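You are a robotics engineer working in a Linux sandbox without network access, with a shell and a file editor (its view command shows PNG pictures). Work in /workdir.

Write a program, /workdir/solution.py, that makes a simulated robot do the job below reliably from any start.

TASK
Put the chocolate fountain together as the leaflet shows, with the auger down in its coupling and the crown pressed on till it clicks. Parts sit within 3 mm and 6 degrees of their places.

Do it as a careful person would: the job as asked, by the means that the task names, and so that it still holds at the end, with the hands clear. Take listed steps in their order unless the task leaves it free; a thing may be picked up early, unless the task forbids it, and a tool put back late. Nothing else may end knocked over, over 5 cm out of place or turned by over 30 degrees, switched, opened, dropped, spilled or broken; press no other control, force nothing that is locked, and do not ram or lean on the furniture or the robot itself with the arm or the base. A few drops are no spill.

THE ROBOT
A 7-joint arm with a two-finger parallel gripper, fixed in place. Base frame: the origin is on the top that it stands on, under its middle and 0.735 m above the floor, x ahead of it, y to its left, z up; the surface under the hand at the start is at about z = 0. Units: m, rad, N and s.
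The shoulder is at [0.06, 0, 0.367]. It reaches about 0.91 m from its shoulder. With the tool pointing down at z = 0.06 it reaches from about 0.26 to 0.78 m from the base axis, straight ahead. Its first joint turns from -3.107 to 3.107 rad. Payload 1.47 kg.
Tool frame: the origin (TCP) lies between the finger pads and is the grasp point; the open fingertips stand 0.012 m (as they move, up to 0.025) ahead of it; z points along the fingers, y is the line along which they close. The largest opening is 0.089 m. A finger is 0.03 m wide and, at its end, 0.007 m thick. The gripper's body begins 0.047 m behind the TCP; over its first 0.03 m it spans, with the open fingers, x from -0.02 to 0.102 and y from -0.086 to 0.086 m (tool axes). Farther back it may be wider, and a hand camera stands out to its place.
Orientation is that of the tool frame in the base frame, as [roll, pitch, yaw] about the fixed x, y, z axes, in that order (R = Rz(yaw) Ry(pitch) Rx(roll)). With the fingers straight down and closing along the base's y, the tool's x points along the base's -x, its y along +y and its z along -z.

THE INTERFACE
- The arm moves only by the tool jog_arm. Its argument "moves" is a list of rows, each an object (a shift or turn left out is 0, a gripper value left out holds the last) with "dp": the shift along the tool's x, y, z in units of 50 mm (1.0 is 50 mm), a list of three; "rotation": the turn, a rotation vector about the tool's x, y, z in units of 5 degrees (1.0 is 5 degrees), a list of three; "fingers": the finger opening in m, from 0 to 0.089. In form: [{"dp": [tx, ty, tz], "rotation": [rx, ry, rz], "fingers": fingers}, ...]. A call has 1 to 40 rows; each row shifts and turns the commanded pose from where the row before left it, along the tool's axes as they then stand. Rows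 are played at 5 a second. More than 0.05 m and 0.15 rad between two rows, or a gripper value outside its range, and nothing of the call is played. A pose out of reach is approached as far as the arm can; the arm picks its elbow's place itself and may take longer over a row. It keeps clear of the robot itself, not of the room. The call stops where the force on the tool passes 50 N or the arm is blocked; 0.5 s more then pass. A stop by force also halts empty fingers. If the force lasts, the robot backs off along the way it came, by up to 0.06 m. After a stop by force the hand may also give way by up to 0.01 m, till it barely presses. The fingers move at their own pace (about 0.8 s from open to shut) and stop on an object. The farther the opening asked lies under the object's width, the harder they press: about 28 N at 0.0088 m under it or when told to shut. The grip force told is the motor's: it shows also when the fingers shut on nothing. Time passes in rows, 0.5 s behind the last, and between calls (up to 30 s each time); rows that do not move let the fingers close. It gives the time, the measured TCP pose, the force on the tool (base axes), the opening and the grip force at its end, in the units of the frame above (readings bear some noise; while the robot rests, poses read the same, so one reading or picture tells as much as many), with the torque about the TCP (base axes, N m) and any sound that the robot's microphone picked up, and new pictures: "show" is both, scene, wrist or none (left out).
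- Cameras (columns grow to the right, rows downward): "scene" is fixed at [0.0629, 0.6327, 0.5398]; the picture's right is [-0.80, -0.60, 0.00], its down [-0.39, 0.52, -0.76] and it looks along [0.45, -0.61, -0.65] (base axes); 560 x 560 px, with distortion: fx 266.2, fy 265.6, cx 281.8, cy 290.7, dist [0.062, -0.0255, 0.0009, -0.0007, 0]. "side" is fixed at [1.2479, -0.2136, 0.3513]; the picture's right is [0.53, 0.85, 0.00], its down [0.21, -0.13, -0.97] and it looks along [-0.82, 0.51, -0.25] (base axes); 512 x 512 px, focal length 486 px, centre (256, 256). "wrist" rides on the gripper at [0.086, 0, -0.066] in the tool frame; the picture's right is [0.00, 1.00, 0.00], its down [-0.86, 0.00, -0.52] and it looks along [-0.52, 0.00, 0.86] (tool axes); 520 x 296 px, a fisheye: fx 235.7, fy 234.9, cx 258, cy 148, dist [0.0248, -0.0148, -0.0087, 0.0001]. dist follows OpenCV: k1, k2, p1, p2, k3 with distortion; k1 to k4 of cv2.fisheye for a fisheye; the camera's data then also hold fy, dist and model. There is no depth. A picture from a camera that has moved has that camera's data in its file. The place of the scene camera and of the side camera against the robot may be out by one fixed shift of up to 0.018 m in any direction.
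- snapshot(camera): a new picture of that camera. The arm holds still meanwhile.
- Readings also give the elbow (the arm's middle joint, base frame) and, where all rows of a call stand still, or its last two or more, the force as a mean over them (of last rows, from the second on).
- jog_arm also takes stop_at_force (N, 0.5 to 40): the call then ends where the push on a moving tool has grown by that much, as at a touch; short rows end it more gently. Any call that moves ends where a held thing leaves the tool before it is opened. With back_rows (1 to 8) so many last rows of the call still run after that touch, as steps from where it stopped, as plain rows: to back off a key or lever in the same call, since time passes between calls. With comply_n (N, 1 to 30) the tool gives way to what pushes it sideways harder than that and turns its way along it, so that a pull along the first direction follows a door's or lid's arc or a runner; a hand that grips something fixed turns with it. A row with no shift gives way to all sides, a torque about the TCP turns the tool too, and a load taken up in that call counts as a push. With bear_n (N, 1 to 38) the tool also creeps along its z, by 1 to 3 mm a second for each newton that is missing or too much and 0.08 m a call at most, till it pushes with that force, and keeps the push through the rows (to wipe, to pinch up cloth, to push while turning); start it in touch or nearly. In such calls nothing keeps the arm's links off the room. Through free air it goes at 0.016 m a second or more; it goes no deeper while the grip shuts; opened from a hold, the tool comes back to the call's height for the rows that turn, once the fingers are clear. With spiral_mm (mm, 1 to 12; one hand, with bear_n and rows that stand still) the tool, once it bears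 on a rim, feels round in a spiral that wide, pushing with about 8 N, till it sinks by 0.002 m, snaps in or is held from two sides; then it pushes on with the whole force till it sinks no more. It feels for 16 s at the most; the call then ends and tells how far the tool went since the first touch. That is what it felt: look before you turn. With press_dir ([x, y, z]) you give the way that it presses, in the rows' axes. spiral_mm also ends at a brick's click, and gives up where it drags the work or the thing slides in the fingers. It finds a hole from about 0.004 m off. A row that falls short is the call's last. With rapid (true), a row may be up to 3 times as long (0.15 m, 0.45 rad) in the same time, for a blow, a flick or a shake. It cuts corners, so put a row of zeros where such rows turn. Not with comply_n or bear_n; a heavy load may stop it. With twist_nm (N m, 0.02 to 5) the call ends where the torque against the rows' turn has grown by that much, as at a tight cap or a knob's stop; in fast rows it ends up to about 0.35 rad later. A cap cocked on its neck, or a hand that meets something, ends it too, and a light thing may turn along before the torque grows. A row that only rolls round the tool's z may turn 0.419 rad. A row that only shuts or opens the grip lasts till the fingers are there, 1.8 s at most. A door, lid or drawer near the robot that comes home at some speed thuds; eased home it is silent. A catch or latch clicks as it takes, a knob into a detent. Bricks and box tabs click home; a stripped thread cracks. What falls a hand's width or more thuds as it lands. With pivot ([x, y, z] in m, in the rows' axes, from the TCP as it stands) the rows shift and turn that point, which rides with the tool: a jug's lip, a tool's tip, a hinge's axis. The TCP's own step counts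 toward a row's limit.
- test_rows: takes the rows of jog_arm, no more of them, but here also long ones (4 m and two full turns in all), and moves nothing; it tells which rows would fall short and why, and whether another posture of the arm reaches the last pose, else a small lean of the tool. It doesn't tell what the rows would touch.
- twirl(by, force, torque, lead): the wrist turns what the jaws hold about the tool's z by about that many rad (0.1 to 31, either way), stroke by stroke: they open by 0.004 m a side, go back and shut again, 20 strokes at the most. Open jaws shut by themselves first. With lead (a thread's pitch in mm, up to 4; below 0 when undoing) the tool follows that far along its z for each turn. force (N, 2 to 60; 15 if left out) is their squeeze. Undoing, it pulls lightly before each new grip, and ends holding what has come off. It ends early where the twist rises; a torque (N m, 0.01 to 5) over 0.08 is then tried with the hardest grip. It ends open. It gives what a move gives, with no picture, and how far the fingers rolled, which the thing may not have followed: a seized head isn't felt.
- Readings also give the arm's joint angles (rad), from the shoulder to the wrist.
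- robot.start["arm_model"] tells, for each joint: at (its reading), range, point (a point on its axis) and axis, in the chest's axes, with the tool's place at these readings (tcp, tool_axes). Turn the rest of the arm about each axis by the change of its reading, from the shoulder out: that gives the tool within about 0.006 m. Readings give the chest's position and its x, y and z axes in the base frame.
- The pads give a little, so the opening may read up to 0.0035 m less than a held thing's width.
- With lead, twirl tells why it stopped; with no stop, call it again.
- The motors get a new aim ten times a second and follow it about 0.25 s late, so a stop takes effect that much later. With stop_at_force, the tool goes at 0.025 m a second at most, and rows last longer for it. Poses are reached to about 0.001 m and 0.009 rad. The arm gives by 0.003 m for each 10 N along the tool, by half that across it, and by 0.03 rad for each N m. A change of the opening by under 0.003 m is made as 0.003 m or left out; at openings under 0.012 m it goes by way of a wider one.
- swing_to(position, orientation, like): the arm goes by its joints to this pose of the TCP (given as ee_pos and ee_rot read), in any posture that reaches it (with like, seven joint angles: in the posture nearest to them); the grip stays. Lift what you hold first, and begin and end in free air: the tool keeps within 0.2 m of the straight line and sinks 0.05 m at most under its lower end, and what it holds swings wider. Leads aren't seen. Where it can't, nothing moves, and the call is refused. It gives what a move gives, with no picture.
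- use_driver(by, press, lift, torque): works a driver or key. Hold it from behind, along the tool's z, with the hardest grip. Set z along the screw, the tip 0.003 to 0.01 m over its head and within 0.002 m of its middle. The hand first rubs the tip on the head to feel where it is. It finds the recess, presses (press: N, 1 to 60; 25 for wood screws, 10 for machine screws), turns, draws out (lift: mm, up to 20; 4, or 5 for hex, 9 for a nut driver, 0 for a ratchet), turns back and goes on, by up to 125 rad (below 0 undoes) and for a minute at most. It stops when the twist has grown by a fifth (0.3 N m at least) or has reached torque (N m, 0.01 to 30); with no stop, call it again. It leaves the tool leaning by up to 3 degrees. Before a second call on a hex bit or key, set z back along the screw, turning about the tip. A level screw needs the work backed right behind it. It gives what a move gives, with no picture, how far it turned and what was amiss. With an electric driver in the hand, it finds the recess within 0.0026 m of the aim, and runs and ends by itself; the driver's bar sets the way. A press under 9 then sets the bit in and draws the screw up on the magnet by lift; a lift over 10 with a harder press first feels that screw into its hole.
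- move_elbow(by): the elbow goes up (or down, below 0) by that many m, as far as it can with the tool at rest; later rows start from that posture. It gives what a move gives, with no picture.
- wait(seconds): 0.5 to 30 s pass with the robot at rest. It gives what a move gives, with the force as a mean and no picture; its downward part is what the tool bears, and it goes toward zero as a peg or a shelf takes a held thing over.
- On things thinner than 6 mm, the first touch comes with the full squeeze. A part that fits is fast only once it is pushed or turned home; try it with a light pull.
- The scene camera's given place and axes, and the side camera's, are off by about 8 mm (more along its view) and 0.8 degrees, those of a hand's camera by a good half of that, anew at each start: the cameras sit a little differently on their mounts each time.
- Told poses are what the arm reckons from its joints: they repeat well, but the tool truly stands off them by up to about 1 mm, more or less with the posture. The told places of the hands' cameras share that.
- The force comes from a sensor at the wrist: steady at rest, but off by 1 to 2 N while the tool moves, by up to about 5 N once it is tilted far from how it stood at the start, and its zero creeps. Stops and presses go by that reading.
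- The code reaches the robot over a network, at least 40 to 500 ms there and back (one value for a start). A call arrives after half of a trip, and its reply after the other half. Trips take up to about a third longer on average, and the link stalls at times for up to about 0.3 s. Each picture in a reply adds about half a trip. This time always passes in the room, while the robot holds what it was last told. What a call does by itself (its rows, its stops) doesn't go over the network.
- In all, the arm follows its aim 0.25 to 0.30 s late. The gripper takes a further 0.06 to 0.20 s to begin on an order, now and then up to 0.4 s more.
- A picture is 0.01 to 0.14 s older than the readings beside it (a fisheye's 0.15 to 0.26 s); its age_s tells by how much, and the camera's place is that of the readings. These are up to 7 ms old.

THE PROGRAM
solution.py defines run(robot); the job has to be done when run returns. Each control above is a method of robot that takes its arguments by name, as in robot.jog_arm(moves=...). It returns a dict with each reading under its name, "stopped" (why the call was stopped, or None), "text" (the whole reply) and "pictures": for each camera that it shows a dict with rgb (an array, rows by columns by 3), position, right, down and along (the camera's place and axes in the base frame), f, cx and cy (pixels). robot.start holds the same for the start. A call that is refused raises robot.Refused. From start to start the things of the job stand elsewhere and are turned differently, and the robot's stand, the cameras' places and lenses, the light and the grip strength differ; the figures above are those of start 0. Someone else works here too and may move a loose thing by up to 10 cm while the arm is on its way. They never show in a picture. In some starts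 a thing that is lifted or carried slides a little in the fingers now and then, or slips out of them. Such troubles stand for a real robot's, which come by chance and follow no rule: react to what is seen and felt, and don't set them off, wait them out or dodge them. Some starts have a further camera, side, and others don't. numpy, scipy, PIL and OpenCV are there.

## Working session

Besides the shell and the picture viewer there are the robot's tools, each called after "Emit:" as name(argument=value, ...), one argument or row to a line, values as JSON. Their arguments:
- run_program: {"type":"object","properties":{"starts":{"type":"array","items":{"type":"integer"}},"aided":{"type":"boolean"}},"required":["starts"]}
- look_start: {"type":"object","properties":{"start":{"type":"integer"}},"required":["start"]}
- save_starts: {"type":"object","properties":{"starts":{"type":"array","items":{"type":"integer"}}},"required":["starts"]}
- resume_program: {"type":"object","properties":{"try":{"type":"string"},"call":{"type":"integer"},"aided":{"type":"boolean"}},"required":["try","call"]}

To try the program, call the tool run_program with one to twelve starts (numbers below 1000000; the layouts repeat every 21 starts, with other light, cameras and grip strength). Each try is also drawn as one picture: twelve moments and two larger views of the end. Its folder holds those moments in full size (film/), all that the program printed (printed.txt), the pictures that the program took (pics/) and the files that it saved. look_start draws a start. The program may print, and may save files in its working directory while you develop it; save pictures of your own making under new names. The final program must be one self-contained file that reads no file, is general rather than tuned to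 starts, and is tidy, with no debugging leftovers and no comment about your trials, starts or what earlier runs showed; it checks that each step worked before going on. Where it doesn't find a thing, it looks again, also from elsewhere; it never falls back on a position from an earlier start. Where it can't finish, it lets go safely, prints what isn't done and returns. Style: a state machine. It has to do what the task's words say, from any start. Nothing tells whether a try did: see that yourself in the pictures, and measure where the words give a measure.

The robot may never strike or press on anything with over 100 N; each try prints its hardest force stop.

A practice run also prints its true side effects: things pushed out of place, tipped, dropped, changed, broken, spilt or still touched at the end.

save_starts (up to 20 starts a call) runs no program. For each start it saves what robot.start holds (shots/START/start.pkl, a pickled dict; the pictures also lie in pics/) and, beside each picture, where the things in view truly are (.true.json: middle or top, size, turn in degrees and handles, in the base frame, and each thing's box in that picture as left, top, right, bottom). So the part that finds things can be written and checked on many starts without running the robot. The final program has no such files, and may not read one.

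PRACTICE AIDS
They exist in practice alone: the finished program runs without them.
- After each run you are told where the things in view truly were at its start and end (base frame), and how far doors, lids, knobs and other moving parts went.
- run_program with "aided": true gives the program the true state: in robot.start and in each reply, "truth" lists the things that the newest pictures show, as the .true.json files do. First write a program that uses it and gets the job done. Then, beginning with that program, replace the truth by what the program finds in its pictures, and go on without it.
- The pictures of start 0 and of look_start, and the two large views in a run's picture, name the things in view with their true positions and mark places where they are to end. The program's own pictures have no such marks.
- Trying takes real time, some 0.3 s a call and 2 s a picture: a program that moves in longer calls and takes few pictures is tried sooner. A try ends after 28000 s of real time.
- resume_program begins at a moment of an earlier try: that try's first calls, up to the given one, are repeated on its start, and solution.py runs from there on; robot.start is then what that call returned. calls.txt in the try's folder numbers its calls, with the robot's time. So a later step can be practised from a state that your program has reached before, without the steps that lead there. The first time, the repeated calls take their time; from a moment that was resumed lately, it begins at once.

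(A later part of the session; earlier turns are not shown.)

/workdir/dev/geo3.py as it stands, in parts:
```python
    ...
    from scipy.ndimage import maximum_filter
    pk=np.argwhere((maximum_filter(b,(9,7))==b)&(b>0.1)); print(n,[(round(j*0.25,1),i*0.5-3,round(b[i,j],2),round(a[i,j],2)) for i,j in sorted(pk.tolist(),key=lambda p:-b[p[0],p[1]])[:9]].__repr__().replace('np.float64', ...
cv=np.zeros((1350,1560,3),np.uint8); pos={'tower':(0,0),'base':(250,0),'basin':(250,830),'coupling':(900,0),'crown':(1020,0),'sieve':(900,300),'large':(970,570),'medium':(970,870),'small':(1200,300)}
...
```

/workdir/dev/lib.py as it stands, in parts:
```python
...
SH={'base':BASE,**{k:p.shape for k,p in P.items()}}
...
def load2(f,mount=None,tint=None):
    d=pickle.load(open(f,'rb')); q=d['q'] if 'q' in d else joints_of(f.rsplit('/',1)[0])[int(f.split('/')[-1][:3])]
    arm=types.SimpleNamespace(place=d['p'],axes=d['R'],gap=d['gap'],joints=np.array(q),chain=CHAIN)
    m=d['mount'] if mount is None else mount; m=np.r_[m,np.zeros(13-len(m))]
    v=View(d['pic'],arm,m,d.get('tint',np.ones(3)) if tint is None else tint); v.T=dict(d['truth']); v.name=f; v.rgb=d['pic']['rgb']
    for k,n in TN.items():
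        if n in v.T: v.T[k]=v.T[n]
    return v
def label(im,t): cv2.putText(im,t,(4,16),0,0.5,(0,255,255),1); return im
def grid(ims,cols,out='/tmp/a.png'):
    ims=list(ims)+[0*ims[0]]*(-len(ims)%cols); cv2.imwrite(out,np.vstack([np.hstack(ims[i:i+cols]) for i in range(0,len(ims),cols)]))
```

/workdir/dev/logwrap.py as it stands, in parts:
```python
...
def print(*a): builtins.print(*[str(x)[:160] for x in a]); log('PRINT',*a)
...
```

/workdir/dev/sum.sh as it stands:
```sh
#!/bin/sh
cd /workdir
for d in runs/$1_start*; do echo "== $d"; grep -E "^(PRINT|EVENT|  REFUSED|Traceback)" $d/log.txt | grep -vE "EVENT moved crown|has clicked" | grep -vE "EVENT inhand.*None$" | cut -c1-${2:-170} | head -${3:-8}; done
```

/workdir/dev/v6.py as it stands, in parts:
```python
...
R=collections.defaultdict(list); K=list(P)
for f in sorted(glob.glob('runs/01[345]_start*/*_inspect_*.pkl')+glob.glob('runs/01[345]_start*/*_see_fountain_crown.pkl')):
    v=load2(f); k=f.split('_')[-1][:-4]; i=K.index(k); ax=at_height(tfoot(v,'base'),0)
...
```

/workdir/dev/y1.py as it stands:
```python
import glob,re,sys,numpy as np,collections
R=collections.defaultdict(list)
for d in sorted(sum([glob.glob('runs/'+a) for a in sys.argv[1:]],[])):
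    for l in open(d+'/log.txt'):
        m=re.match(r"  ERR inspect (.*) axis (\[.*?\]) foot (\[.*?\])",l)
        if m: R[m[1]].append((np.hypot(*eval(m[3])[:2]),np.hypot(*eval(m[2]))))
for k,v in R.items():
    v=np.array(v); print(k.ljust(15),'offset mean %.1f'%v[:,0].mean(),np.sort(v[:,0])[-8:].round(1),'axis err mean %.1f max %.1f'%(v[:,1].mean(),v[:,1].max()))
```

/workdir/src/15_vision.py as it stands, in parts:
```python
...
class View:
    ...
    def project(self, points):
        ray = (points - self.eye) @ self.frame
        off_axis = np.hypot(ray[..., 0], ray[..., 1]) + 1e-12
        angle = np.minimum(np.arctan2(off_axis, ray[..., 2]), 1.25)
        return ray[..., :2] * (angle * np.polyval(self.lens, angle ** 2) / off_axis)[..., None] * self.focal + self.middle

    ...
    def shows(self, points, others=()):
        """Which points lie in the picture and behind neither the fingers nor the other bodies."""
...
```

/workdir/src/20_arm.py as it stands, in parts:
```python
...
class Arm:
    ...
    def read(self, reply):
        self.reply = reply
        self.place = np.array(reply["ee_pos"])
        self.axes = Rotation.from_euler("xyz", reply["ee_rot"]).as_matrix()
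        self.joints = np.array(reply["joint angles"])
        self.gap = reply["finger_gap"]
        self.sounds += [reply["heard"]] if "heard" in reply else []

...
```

Emit:
run_program(
  starts=[68,69,70,71,72,73,74,75,76,77,78,79],
  aided=true,
)

```text
start 68: the program ran to its end; ended at 633 s after 391 calls; force stops 0; side effects: none; picture: runs/023_start68/film.png
truly, at the start (base frame, m): chocolate fountain base middle [0.495, 0.127, 0.05], turned -135.0 degrees; fountain basin middle [0.757, 0.342, 0.023], turned -131.0 degrees; drive coupling middle [0.6, 0.362, 0.017], turned 117.0 degrees; auger middle [0.638, 0.244, 0.071], turned -131.0 degrees; fountain tower middle [0.698, 0.192, 0.084], turned -131.0 degrees; lump sieve middle [0.269, -0.025, 0.017], turned -138.0 degrees; large tier middle [0.408, -0.059, 0.019], turned -138.0 degrees; medium tier middle [0.303, -0.167, 0.019], turned -138.0 degrees; small tier middle [0.344, 0.051, 0.019], turned -138.0 degrees; fountain crown middle [0.192, -0.091, 0.019], turned -138.0 degrees; chocolate fountain leaflet middle [0.692, -0.069, 0.133], turned -133.0 degrees; tier tray middle [0.319, -0.072, 0.006], turned -138.0 degrees; plug middle [0.549, -0.506, 0.191], turned 45.0 degrees; kitchen tap lever middle [0.882, -0.214, 0.247], turned to -0.0 degrees (shut 0.0, open 40.0)
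truly, at the end (base frame, m): chocolate fountain base middle [0.495, 0.127, 0.05], turned -135.0 degrees; fountain basin middle [0.495, 0.128, 0.094], turned 137.0 degrees; drive coupling middle [0.495, 0.128, 0.1], turned 46.0 degrees; auger middle [0.495, 0.128, 0.168], turned -134.0 degrees; fountain tower middle [0.496, 0.128, 0.159], turned -120.0 degrees; lump sieve middle [0.495, 0.129, 0.092], turned 58.0 degrees; large tier middle [0.496, 0.128, 0.127], turned -121.0 degrees; medium tier middle [0.496, 0.128, 0.163], turned -120.0 degrees; small tier middle [0.496, 0.128, 0.199], turned -90.0 degrees; fountain crown middle [0.496, 0.128, 0.244], turned -9.0 degrees; chocolate fountain leaflet middle [0.692, -0.069, 0.133], turned -133.0 degrees; basin tray middle [0.707, 0.316, 0.008], turned -131.0 degrees; tier tray middle [0.319, -0.072, 0.006], turned -138.0 degrees
truly, parts that move: kitchen tap lever turns from 0 (shut) to 40 (open) degrees: -0 at the start, -0 to -0 on the way, -0 at the end; kitchen tap spout turns from 0 (shut) to 60 (open) degrees: 0 at the start, 0 to 0 on the way, 0 at the end
grasp, drive coupling: it has moved
lift, crown: it slid in the fingers
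lift, crown: it slid in the fingers
The fountain is together and its crown has clicked.

start 69: the program ran to its end; ended at 554 s after 325 calls; force stops 0; side effects: none; picture: runs/023_start69/film.png
truly, at the start (base frame, m): chocolate fountain base middle [0.49, -0.21, 0.05], turned -180.0 degrees; fountain basin middle [0.812, -0.257, 0.023], turned 180.0 degrees; drive coupling middle [0.693, -0.154, 0.017], turned 8.0 degrees; auger middle [0.66, -0.232, 0.071], turned 180.0 degrees; fountain tower middle [0.66, -0.312, 0.084], turned 180.0 degrees; lump sieve middle [0.214, -0.169, 0.017], turned 180.0 degrees; large tier middle [0.295, -0.287, 0.019], turned 180.0 degrees; medium tier middle [0.145, -0.297, 0.019], turned -180.0 degrees; small tier middle [0.32, -0.162, 0.019], turned -180.0 degrees; fountain crown middle [0.112, -0.167, 0.019], turned -180.0 degrees; tier tray middle [0.22, -0.237, 0.006], turned -180.0 degrees; chocolate fountain leaflet middle [0.455, -0.494, 0.133], turned -178.0 degrees; basin tray middle [0.76, -0.237, 0.008], turned 180.0 degrees
truly, at the end (base frame, m): chocolate fountain base middle [0.49, -0.21, 0.05], turned 180.0 degrees; fountain basin middle [0.49, -0.21, 0.094], turned 75.0 degrees; drive coupling middle [0.49, -0.21, 0.1], turned 1.0 degrees; auger middle [0.49, -0.21, 0.168], turned -178.0 degrees; fountain tower middle [0.491, -0.212, 0.159], turned 165.0 degrees; lump sieve middle [0.49, -0.212, 0.092], turned -15.0 degrees; large tier middle [0.491, -0.212, 0.128], turned -180.0 degrees; medium tier middle [0.491, -0.212, 0.164], turned -180.0 degrees; small tier middle [0.491, -0.212, 0.2], turned -150.0 degrees; fountain crown middle [0.491, -0.212, 0.244], turned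 135.0 degrees; chocolate fountain leaflet middle [0.455, -0.494, 0.133], turned -178.0 degrees; tier tray middle [0.22, -0.237, 0.006], turned -180.0 degrees
truly, parts that move: kitchen tap lever turns from 0 (shut) to 40 (open) degrees: -0 at the start, -0 to -0 on the way, -0 at the end; kitchen tap spout turns from 0 (shut) to 60 (open) degrees: 0 at the start, 0 to 0 on the way, 0 at the end
The fountain is together and its crown has clicked.

start 70: the program ran to its end; ended at 478 s after 326 calls; force stops 0; side effects: none; picture: runs/023_start70/film.png
truly, at the start (base frame, m): chocolate fountain base middle [0.51, 0.21, 0.05], turned 0.0 degrees; fountain basin middle [0.188, 0.257, 0.023], turned 0.0 degrees; drive coupling middle [0.289, 0.135, 0.017], turned 142.0 degrees; auger middle [0.34, 0.232, 0.071], turned 0.0 degrees; fountain tower middle [0.34, 0.312, 0.084], turned 0.0 degrees; lump sieve middle [0.779, 0.161, 0.017], turned 2.0 degrees; large tier middle [0.695, 0.277, 0.019], turned 2.0 degrees; medium tier middle [0.845, 0.291, 0.019], turned 2.0 degrees; small tier middle [0.674, 0.152, 0.019], turned 2.0 degrees; fountain crown middle [0.882, 0.162, 0.019], turned 2.0 degrees
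truly, at the end (base frame, m): chocolate fountain base middle [0.51, 0.21, 0.05], turned 0.0 degrees; fountain basin middle [0.51, 0.21, 0.094], turned -75.0 degrees; drive coupling middle [0.51, 0.21, 0.1], turned 90.0 degrees; auger middle [0.51, 0.209, 0.168], turned -2.0 degrees; fountain tower middle [0.51, 0.209, 0.159], turned -62.0 degrees; lump sieve middle [0.51, 0.21, 0.092], turned 76.0 degrees; large tier middle [0.51, 0.209, 0.127], turned -1.0 degrees; medium tier middle [0.511, 0.209, 0.164], turned -43.0 degrees; small tier middle [0.51, 0.209, 0.199], turned 28.0 degrees; fountain crown middle [0.51, 0.209, 0.244], turned 124.0 degrees; chocolate fountain leaflet middle [0.496, 0.488, 0.133], turned 2.0 degrees; tier tray middle [0.772, 0.229, 0.006], turned 2.0 degrees; basin tray middle [0.24, 0.237, 0.008], turned 0.0 degrees
truly, parts that move: kitchen tap lever turns from 0 (shut) to 40 (open) degrees: -0 at the start, -0 to -0 on the way, -0 at the end; kitchen tap spout turns from 0 (shut) to 60 (open) degrees: 0 at the start, 0 to 0 on the way, 0 at the end
The fountain is together and its crown has clicked.

start 71: the program ran to its end; ended at 464 s after 326 calls; force stops 0; side effects: none; picture: runs/023_start71/film.png
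truly, at the start (base frame, m): chocolate fountain base middle [0.46, 0.26, 0.05], turned 0.0 degrees; fountain basin middle [0.116, 0.3, 0.023], turned 2.0 degrees; drive coupling middle [0.237, 0.226, 0.017], turned -137.0 degrees; auger middle [0.269, 0.28, 0.071], turned 2.0 degrees; fountain tower middle [0.266, 0.36, 0.084], turned 2.0 degrees; lump sieve middle [0.736, 0.208, 0.017], turned -1.0 degrees; large tier middle [0.657, 0.327, 0.019], turned -1.0 degrees; medium tier middle [0.807, 0.335, 0.019], turned -1.0 degrees; small tier middle [0.63, 0.202, 0.019], turned -1.0 degrees; fountain crown middle [0.833, 0.235, 0.019], turned 169.0 degrees; basin tray middle [0.169, 0.281, 0.008], turned 2.0 degrees; chocolate fountain leaflet middle [0.444, 0.54, 0.133], turned 3.0 degrees
truly, at the end (base frame, m): chocolate fountain base middle [0.46, 0.26, 0.05], turned 0.0 degrees; fountain basin middle [0.46, 0.26, 0.094], turned -89.0 degrees; drive coupling middle [0.46, 0.26, 0.1], turned -180.0 degrees; auger middle [0.46, 0.261, 0.168], turned 1.0 degrees; fountain tower middle [0.46, 0.26, 0.159], turned -37.0 degrees; lump sieve middle [0.461, 0.261, 0.092], turned 77.0 degrees; large tier middle [0.46, 0.26, 0.128], turned -1.0 degrees; medium tier middle [0.46, 0.26, 0.164], turned 29.0 degrees; small tier middle [0.46, 0.26, 0.2], turned 44.0 degrees; fountain crown middle [0.46, 0.26, 0.244], turned -55.0 degrees; chocolate fountain leaflet middle [0.444, 0.54, 0.133], turned 3.0 degrees; tier tray middle [0.731, 0.276, 0.006], turned -1.0 degrees
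The fountain is together and its crown has clicked.

start 72: the program ran to its end; ended at 481 s after 329 calls; force stops 0; side effects: none; picture: runs/023_start72/film.png
truly, at the start (base frame, m): chocolate fountain base middle [0.495, 0.198, 0.05], turned -135.0 degrees; fountain basin middle [0.756, 0.392, 0.023], turned -135.0 degrees; drive coupling middle [0.634, 0.361, 0.017], turned -79.0 degrees; auger middle [0.631, 0.303, 0.071], turned -135.0 degrees; fountain tower middle [0.687, 0.246, 0.084], turned -135.0 degrees; lump sieve middle [0.271, 0.032, 0.017], turned -135.0 degrees; large tier middle [0.412, 0.006, 0.019], turned -135.0 degrees; medium tier middle [0.313, -0.108, 0.019], turned -135.0 degrees; small tier middle [0.341, 0.112, 0.019], turned -135.0 degrees; fountain crown middle [0.197, -0.039, 0.019], turned -135.0 degrees; chocolate fountain leaflet middle [0.683, -0.015, 0.133], turned -131.0 degrees; tier tray middle [0.323, -0.012, 0.006], turned -135.0 degrees; plug middle [0.549, -0.436, 0.191], turned 45.0 degrees; kitchen tap lever middle [0.882, -0.143, 0.247], turned to -0.0 degrees (shut 0.0, open 40.0)
truly, at the end (base frame, m): chocolate fountain base middle [0.495, 0.198, 0.05], turned -135.0 degrees; fountain basin middle [0.496, 0.198, 0.094], turned 123.0 degrees; drive coupling middle [0.495, 0.198, 0.1], turned -135.0 degrees; auger middle [0.495, 0.198, 0.168], turned -136.0 degrees; fountain tower middle [0.496, 0.198, 0.159], turned -135.0 degrees; lump sieve middle [0.497, 0.197, 0.092], turned 75.0 degrees; large tier middle [0.496, 0.198, 0.128], turned 180.0 degrees; medium tier middle [0.496, 0.198, 0.163], turned -165.0 degrees; small tier middle [0.496, 0.198, 0.2], turned -120.0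 degrees; fountain crown middle [0.496, 0.198, 0.244], turned 144.0 degrees; chocolate fountain leaflet middle [0.683, -0.015, 0.133], turned -131.0 degrees; tier tray middle [0.323, -0.012, 0.006], turned -135.0 degrees; basin tray middle [0.705, 0.37, 0.008], turned -135.0 degrees
truly, parts that move: kitchen tap lever turns from 0 (shut) to 40 (open) degrees: -0 at the start, -0 to -0 on the way, -0 at the end; kitchen tap spout turns from 0 (shut) to 60 (open) degrees: 0 at the start, 0 to 0 on the way, 0 at the end
The fountain is together and its crown has clicked.

start 73: the program ran to its end; ended at 488 s after 339 calls; force stops 0; side effects: none; picture: runs/023_start73/film.png
truly, at the start (base frame, m): chocolate fountain base middle [0.41, 0.26, 0.05], turned 0.0 degrees; fountain basin middle [0.088, 0.307, 0.023], turned 0.0 degrees; drive coupling middle [0.226, 0.175, 0.017], turned 100.0 degrees; auger middle [0.24, 0.282, 0.071], turned 0.0 degrees; fountain tower middle [0.24, 0.362, 0.084], turned 0.0 degrees; lump sieve middle [0.686, 0.219, 0.017], turned 0.0 degrees; large tier middle [0.605, 0.337, 0.019], turned 0.0 degrees; medium tier middle [0.755, 0.347, 0.019], turned 0.0 degrees; small tier middle [0.58, 0.212, 0.019], turned 0.0 degrees; fountain crown middle [0.788, 0.217, 0.019], turned 0.0 degrees; tier tray middle [0.68, 0.287, 0.006], turned 0.0 degrees
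truly, at the end (base frame, m): chocolate fountain base middle [0.41, 0.26, 0.05], turned 0.0 degrees; fountain basin middle [0.41, 0.26, 0.094], turned -92.0 degrees; drive coupling middle [0.41, 0.26, 0.1], turned 91.0 degrees; auger middle [0.41, 0.26, 0.168], turned 3.0 degrees; fountain tower middle [0.411, 0.26, 0.159], turned -34.0 degrees; lump sieve middle [0.411, 0.26, 0.092], turned 64.0 degrees; large tier middle [0.412, 0.26, 0.127], turned -3.0 degrees; medium tier middle [0.411, 0.261, 0.163], turned -2.0 degrees; small tier middle [0.411, 0.261, 0.2], turned 15.0 degrees; fountain crown middle [0.411, 0.26, 0.244], turned 31.0 degrees; chocolate fountain leaflet middle [0.404, 0.542, 0.133], turned 4.0 degrees; basin tray middle [0.14, 0.287, 0.008], turned 0.0 degrees
truly, parts that move: kitchen tap lever turns from 0 (shut) to 40 (open) degrees: -0 at the start, -0 to -0 on the way, -0 at the end
grasp, medium tier: it has moved
The fountain is together and its crown has clicked.

start 74: the program ran to its end; ended at 468 s after 334 calls; force stops 0; side effects: none; picture: runs/023_start74/film.png
truly, at the start (base frame, m): chocolate fountain base middle [0.509, -0.141, 0.05], turned -45.0 degrees; fountain basin middle [0.315, 0.119, 0.023], turned -45.0 degrees; drive coupling middle [0.275, -0.005, 0.017], turned 16.0 degrees; auger middle [0.404, -0.006, 0.071], turned -45.0 degrees; fountain tower middle [0.461, 0.051, 0.084], turned -45.0 degrees; lump sieve middle [0.675, -0.366, 0.017], turned -45.0 degrees; large tier middle [0.701, -0.225, 0.019], turned -45.0 degrees; medium tier middle [0.815, -0.324, 0.019], turned -45.0 degrees; small tier middle [0.595, -0.296, 0.019], turned -45.0 degrees; fountain crown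 middle [0.746, -0.439, 0.019], turned -45.0 degrees; chocolate fountain leaflet middle [0.708, 0.044, 0.133], turned -45.0 degrees; basin tray middle [0.337, 0.069, 0.008], turned -45.0 degrees
truly, at the end (base frame, m): chocolate fountain base middle [0.51, -0.141, 0.05], turned -45.0 degrees; fountain basin middle [0.51, -0.141, 0.094], turned -44.0 degrees; drive coupling middle [0.51, -0.142, 0.1], turned 45.0 degrees; auger middle [0.51, -0.142, 0.168], turned -44.0 degrees; fountain tower middle [0.511, -0.142, 0.159], turned -45.0 degrees; lump sieve middle [0.51, -0.142, 0.092], turned 15.0 degrees; large tier middle [0.511, -0.142, 0.127], turned -45.0 degrees; medium tier middle [0.511, -0.142, 0.163], turned -15.0 degrees; small tier middle [0.511, -0.142, 0.2], turned 0.0 degrees; fountain crown middle [0.511, -0.142, 0.244], turned -1.0 degrees; chocolate fountain leaflet middle [0.708, 0.044, 0.133], turned -45.0 degrees; tier tray middle [0.719, -0.313, 0.006], turned -45.0 degrees; basin tray middle [0.337, 0.069, 0.008], turned -45.0 degrees
The fountain is together and its crown has clicked.

start 75: the program ran to its end; ended at 1251 s after 755 calls; force stops 0; side effects: none; picture: runs/023_start75/film.png
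truly, at the start (base frame, m): chocolate fountain base middle [0.49, -0.21, 0.05], turned -180.0 degrees; fountain basin middle [0.812, -0.257, 0.023], turned 180.0 degrees; drive coupling middle [0.697, -0.22, 0.017], turned -138.0 degrees; auger middle [0.66, -0.232, 0.071], turned 180.0 degrees; fountain tower middle [0.66, -0.312, 0.084], turned 180.0 degrees; lump sieve middle [0.214, -0.169, 0.017], turned 180.0 degrees; large tier middle [0.295, -0.287, 0.019], turned 180.0 degrees; medium tier middle [0.145, -0.297, 0.019], turned -180.0 degrees; small tier middle [0.32, -0.162, 0.019], turned -180.0 degrees; fountain crown middle [0.112, -0.167, 0.019], turned -180.0 degrees; tier tray middle [0.22, -0.237, 0.006], turned -180.0 degrees; chocolate fountain leaflet middle [0.468, -0.485, 0.133], turned -178.0 degrees
truly, at the end (base frame, m): chocolate fountain base middle [0.49, -0.21, 0.05], turned -180.0 degrees; fountain basin middle [0.49, -0.209, 0.094], turned 79.0 degrees; drive coupling middle [0.49, -0.21, 0.1], turned -180.0 degrees; auger middle [0.49, -0.21, 0.168], turned -180.0 degrees; fountain tower middle [0.49, -0.21, 0.159], turned 180.0 degrees; lump sieve middle [0.491, -0.21, 0.092], turned -12.0 degrees; large tier middle [0.49, -0.21, 0.127], turned 180.0 degrees; medium tier middle [0.49, -0.21, 0.163], turned 180.0 degrees; small tier middle [0.49, -0.21, 0.199], turned -150.0 degrees; fountain crown middle [0.16, -0.223, 0.029], turned 143.0 degrees; chocolate fountain leaflet middle [0.468, -0.485, 0.133], turned -178.0 degrees; tier tray middle [0.22, -0.237, 0.006], turned -180.0 degrees; basin tray middle [0.76, -0.237, 0.008], turned -180.0 degrees
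truly, parts that move: kitchen tap lever turns from 0 (shut) to 40 (open) degrees: -0 at the start, -0 to -0 on the way, -0 at the end; kitchen tap spout turns from 0 (shut) to 60 (open) degrees: 0 at the start, 0 to 0 on the way, 0 at the end
carry, crown: a swing was stopped: the held thing left the tool; the commanded pose is now the measured one
grasp, crown: the arm has no posture for it
grasp, crown: the arm has no posture for it
grasp, crown: the arm has no posture for it
grasp, crown: the arm has no posture for it
grasp, crown: the arm has no posture for it
grasp, crown: the arm has no posture for it
search, crown: it is not to be seen
press_crown, crown: the fingers missed the crown
press_crown, crown: the fingers missed the crown
Not done: the crown is not fitted

start 76: the program ran to its end; ended at 626 s after 371 calls; force stops 0; side effects: none; picture: runs/023_start76/film.png
truly, at the start (base frame, m): chocolate fountain base middle [0.49, -0.21, 0.05], turned -180.0 degrees; fountain basin middle [0.812, -0.257, 0.023], turned 180.0 degrees; drive coupling middle [0.718, -0.149, 0.017], turned 66.0 degrees; auger middle [0.66, -0.232, 0.071], turned 180.0 degrees; fountain tower middle [0.66, -0.312, 0.084], turned 180.0 degrees; lump sieve middle [0.214, -0.169, 0.017], turned 180.0 degrees; large tier middle [0.295, -0.287, 0.019], turned 180.0 degrees; medium tier middle [0.145, -0.297, 0.019], turned -180.0 degrees; small tier middle [0.32, -0.162, 0.019], turned -180.0 degrees; fountain crown middle [0.112, -0.167, 0.019], turned -180.0 degrees; chocolate fountain leaflet middle [0.45, -0.489, 0.133], turned -176.0 degrees; plug middle [0.08, -0.696, 0.191], turned 0.0 degrees; tier tray middle [0.22, -0.237, 0.006], turned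 -180.0 degrees; kitchen tap spout middle [0.427, -0.746, 0.448], turned to 0.0 degrees (shut 0.0, open 60.0)
truly, at the end (base frame, m): chocolate fountain base middle [0.49, -0.21, 0.05], turned -180.0 degrees; fountain basin middle [0.49, -0.21, 0.094], turned 76.0 degrees; drive coupling middle [0.49, -0.21, 0.1], turned 89.0 degrees; auger middle [0.491, -0.21, 0.168], turned 179.0 degrees; fountain tower middle [0.491, -0.211, 0.159], turned 180.0 degrees; lump sieve middle [0.49, -0.21, 0.092], turned -14.0 degrees; large tier middle [0.49, -0.211, 0.127], turned -180.0 degrees; medium tier middle [0.491, -0.211, 0.163], turned 180.0 degrees; small tier middle [0.491, -0.211, 0.199], turned -150.0 degrees; fountain crown middle [0.491, -0.211, 0.244], turned 135.0 degrees; chocolate fountain leaflet middle [0.45, -0.489, 0.133], turned -176.0 degrees; tier tray middle [0.22, -0.237, 0.006], turned -180.0 degrees
truly, parts that move: kitchen tap spout turns from 0 (shut) to 60 (open) degrees: 0 at the start, 0 to 0 on the way, 0 at the end; kitchen tap lever turns from 0 (shut) to 40 (open) degrees: -0 at the start, -0 to -0 on the way, -0 at the end
The fountain is together and its crown has clicked.

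start 77: the program ran to its end; ended at 502 s after 347 calls; force stops 0; side effects: none; picture: runs/023_start77/film.png
truly, at the start (base frame, m): chocolate fountain base middle [0.495, 0.198, 0.05], turned -135.0 degrees; fountain basin middle [0.771, 0.416, 0.023], turned -135.0 degrees; drive coupling middle [0.633, 0.463, 0.017], turned -28.0 degrees; auger middle [0.646, 0.325, 0.071], turned -135.0 degrees; fountain tower middle [0.703, 0.269, 0.084], turned -135.0 degrees; lump sieve middle [0.271, 0.032, 0.017], turned -135.0 degrees; large tier middle [0.412, 0.006, 0.019], turned -135.0 degrees; medium tier middle [0.313, -0.108, 0.019], turned -135.0 degrees; small tier middle [0.341, 0.112, 0.019], turned -135.0 degrees; fountain crown middle [0.197, -0.039, 0.019], turned -135.0 degrees; tier tray middle [0.323, -0.012, 0.006], turned -135.0 degrees
truly, at the end (base frame, m): chocolate fountain base middle [0.58, 0.161, 0.05], turned -136.0 degrees; fountain basin middle [0.58, 0.162, 0.094], turned 165.0 degrees; drive coupling middle [0.58, 0.162, 0.1], turned -47.0 degrees; auger middle [0.58, 0.162, 0.168], turned -139.0 degrees; fountain tower middle [0.58, 0.162, 0.159], turned -150.0 degrees; lump sieve middle [0.579, 0.162, 0.092], turned 30.0 degrees; large tier middle [0.58, 0.162, 0.127], turned -150.0 degrees; medium tier middle [0.58, 0.162, 0.164], turned -135.0 degrees; small tier middle [0.58, 0.162, 0.2], turned -166.0 degrees; fountain crown middle [0.58, 0.162, 0.244], turned 149.0 degrees; chocolate fountain leaflet middle [0.76, 0.071, 0.133], turned -132.0 degrees; kitchen tap lever middle [0.882, -0.143, 0.247], turned to -0.0 degrees (shut 0.0, open 40.0); kitchen tap spout middle [0.829, -0.226,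 0.448], turned to 0.0 degrees (shut 0.0, open 60.0); tier tray middle [0.323, -0.012, 0.006], turned -135.0 degrees
truly, parts that move: kitchen tap lever turns from 0 (shut) to 40 (open) degrees: -0 at the start, -0 to -0 on the way, -0 at the end; kitchen tap spout turns from 0 (shut) to 60 (open) degrees: 0 at the start, 0 to 0 on the way, 0 at the end
The fountain is together and its crown has clicked.

start 78: the program ran to its end; ended at 538 s after 367 calls; force stops 0; side effects: none; picture: runs/023_start78/film.png
truly, at the start (base frame, m): chocolate fountain base middle [0.49, -0.21, 0.05], turned -180.0 degrees; fountain basin middle [0.812, -0.257, 0.023], turned 180.0 degrees; drive coupling middle [0.688, -0.174, 0.017], turned -158.0 degrees; auger middle [0.66, -0.232, 0.071], turned 180.0 degrees; fountain tower middle [0.66, -0.312, 0.084], turned 180.0 degrees; lump sieve middle [0.214, -0.169, 0.017], turned 180.0 degrees; large tier middle [0.295, -0.287, 0.019], turned 180.0 degrees; medium tier middle [0.145, -0.297, 0.019], turned -180.0 degrees; small tier middle [0.32, -0.162, 0.019], turned -180.0 degrees; fountain crown middle [0.112, -0.167, 0.019], turned -180.0 degrees; tier tray middle [0.22, -0.237, 0.006], turned -180.0 degrees; plug middle [0.08, -0.696, 0.191], turned 0.0 degrees; chocolate fountain leaflet middle [0.518, -0.493, 0.133], turned -179.0 degrees; kitchen tap spout middle [0.427, -0.746, 0.448], turned to 0.0 degrees (shut 0.0, open 60.0)
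truly, at the end (base frame, m): chocolate fountain base middle [0.49, -0.21, 0.05], turned 180.0 degrees; fountain basin middle [0.49, -0.21, 0.094], turned 75.0 degrees; drive coupling middle [0.49, -0.21, 0.1], turned 180.0 degrees; auger middle [0.491, -0.211, 0.168], turned 180.0 degrees; fountain tower middle [0.491, -0.211, 0.159], turned 168.0 degrees; lump sieve middle [0.491, -0.21, 0.092], turned -15.0 degrees; large tier middle [0.491, -0.211, 0.128], turned -178.0 degrees; medium tier middle [0.491, -0.211, 0.164], turned -179.0 degrees; small tier middle [0.491, -0.211, 0.2], turned -153.0 degrees; fountain crown middle [0.491, -0.211, 0.244], turned 135.0 degrees; chocolate fountain leaflet middle [0.518, -0.493, 0.133], turned -179.0 degrees; tier tray middle [0.22, -0.237, 0.006], turned -180.0 degrees
truly, parts that move: kitchen tap spout turns from 0 (shut) to 60 (open) degrees: 0 at the start, 0 to 0 on the way, 0 at the end
carry, lump sieve: the fountain is not where it was
The fountain is together and its crown has clicked.

start 79: the program ran to its end; ended at 456 s after 346 calls; force stops 0; side effects: none; picture: runs/023_start79/film.png
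truly, at the start (base frame, m): chocolate fountain base middle [0.509, -0.141, 0.05], turned -45.0 degrees; fountain basin middle [0.293, 0.132, 0.023], turned -44.0 degrees; drive coupling middle [0.31, -0.055, 0.017], turned 136.0 degrees; auger middle [0.384, 0.008, 0.071], turned -44.0 degrees; fountain tower middle [0.44, 0.065, 0.084], turned -44.0 degrees; lump sieve middle [0.675, -0.366, 0.017], turned -45.0 degrees; large tier middle [0.701, -0.225, 0.019], turned -45.0 degrees; medium tier middle [0.815, -0.324, 0.019], turned -45.0 degrees; small tier middle [0.595, -0.296, 0.019], turned -45.0 degrees; fountain crown middle [0.738, -0.426, 0.019], turned -48.0 degrees; chocolate fountain leaflet middle [0.656, 0.093, 0.133], turned -44.0 degrees; basin tray middle [0.316, 0.081, 0.008], turned -44.0 degrees; kitchen tap lever middle [0.85, 0.246, 0.247], turned to -0.0 degrees (shut 0.0, open 40.0)
truly, at the end (base frame, m): chocolate fountain base middle [0.509, -0.141, 0.05], turned -45.0 degrees; fountain basin middle [0.509, -0.142, 0.094], turned -120.0 degrees; drive coupling middle [0.509, -0.141, 0.1], turned 44.0 degrees; auger middle [0.509, -0.141, 0.168], turned -47.0 degrees; fountain tower middle [0.509, -0.142, 0.159], turned -75.0 degrees; lump sieve middle [0.508, -0.142, 0.092], turned 14.0 degrees; large tier middle [0.509, -0.142, 0.127], turned -45.0 degrees; medium tier middle [0.509, -0.142, 0.163], turned -45.0 degrees; small tier middle [0.509, -0.142, 0.199], turned -15.0 degrees; fountain crown middle [0.509, -0.142, 0.244], turned 87.0 degrees; chocolate fountain leaflet middle [0.656, 0.093, 0.133], turned -44.0 degrees; tier tray middle [0.719, -0.313, 0.006], turned -45.0 degrees
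truly, parts that move: kitchen tap lever turns from 0 (shut) to 40 (open) degrees: -0 at the start, -0 to -0 on the way, -0 at the end; kitchen tap spout turns from 0 (shut) to 60 (open) degrees: 0 at the start, 0 to 0 on the way, 0 at the end
grasp, medium tier: it has moved
The fountain is together and its crown has clicked.
```

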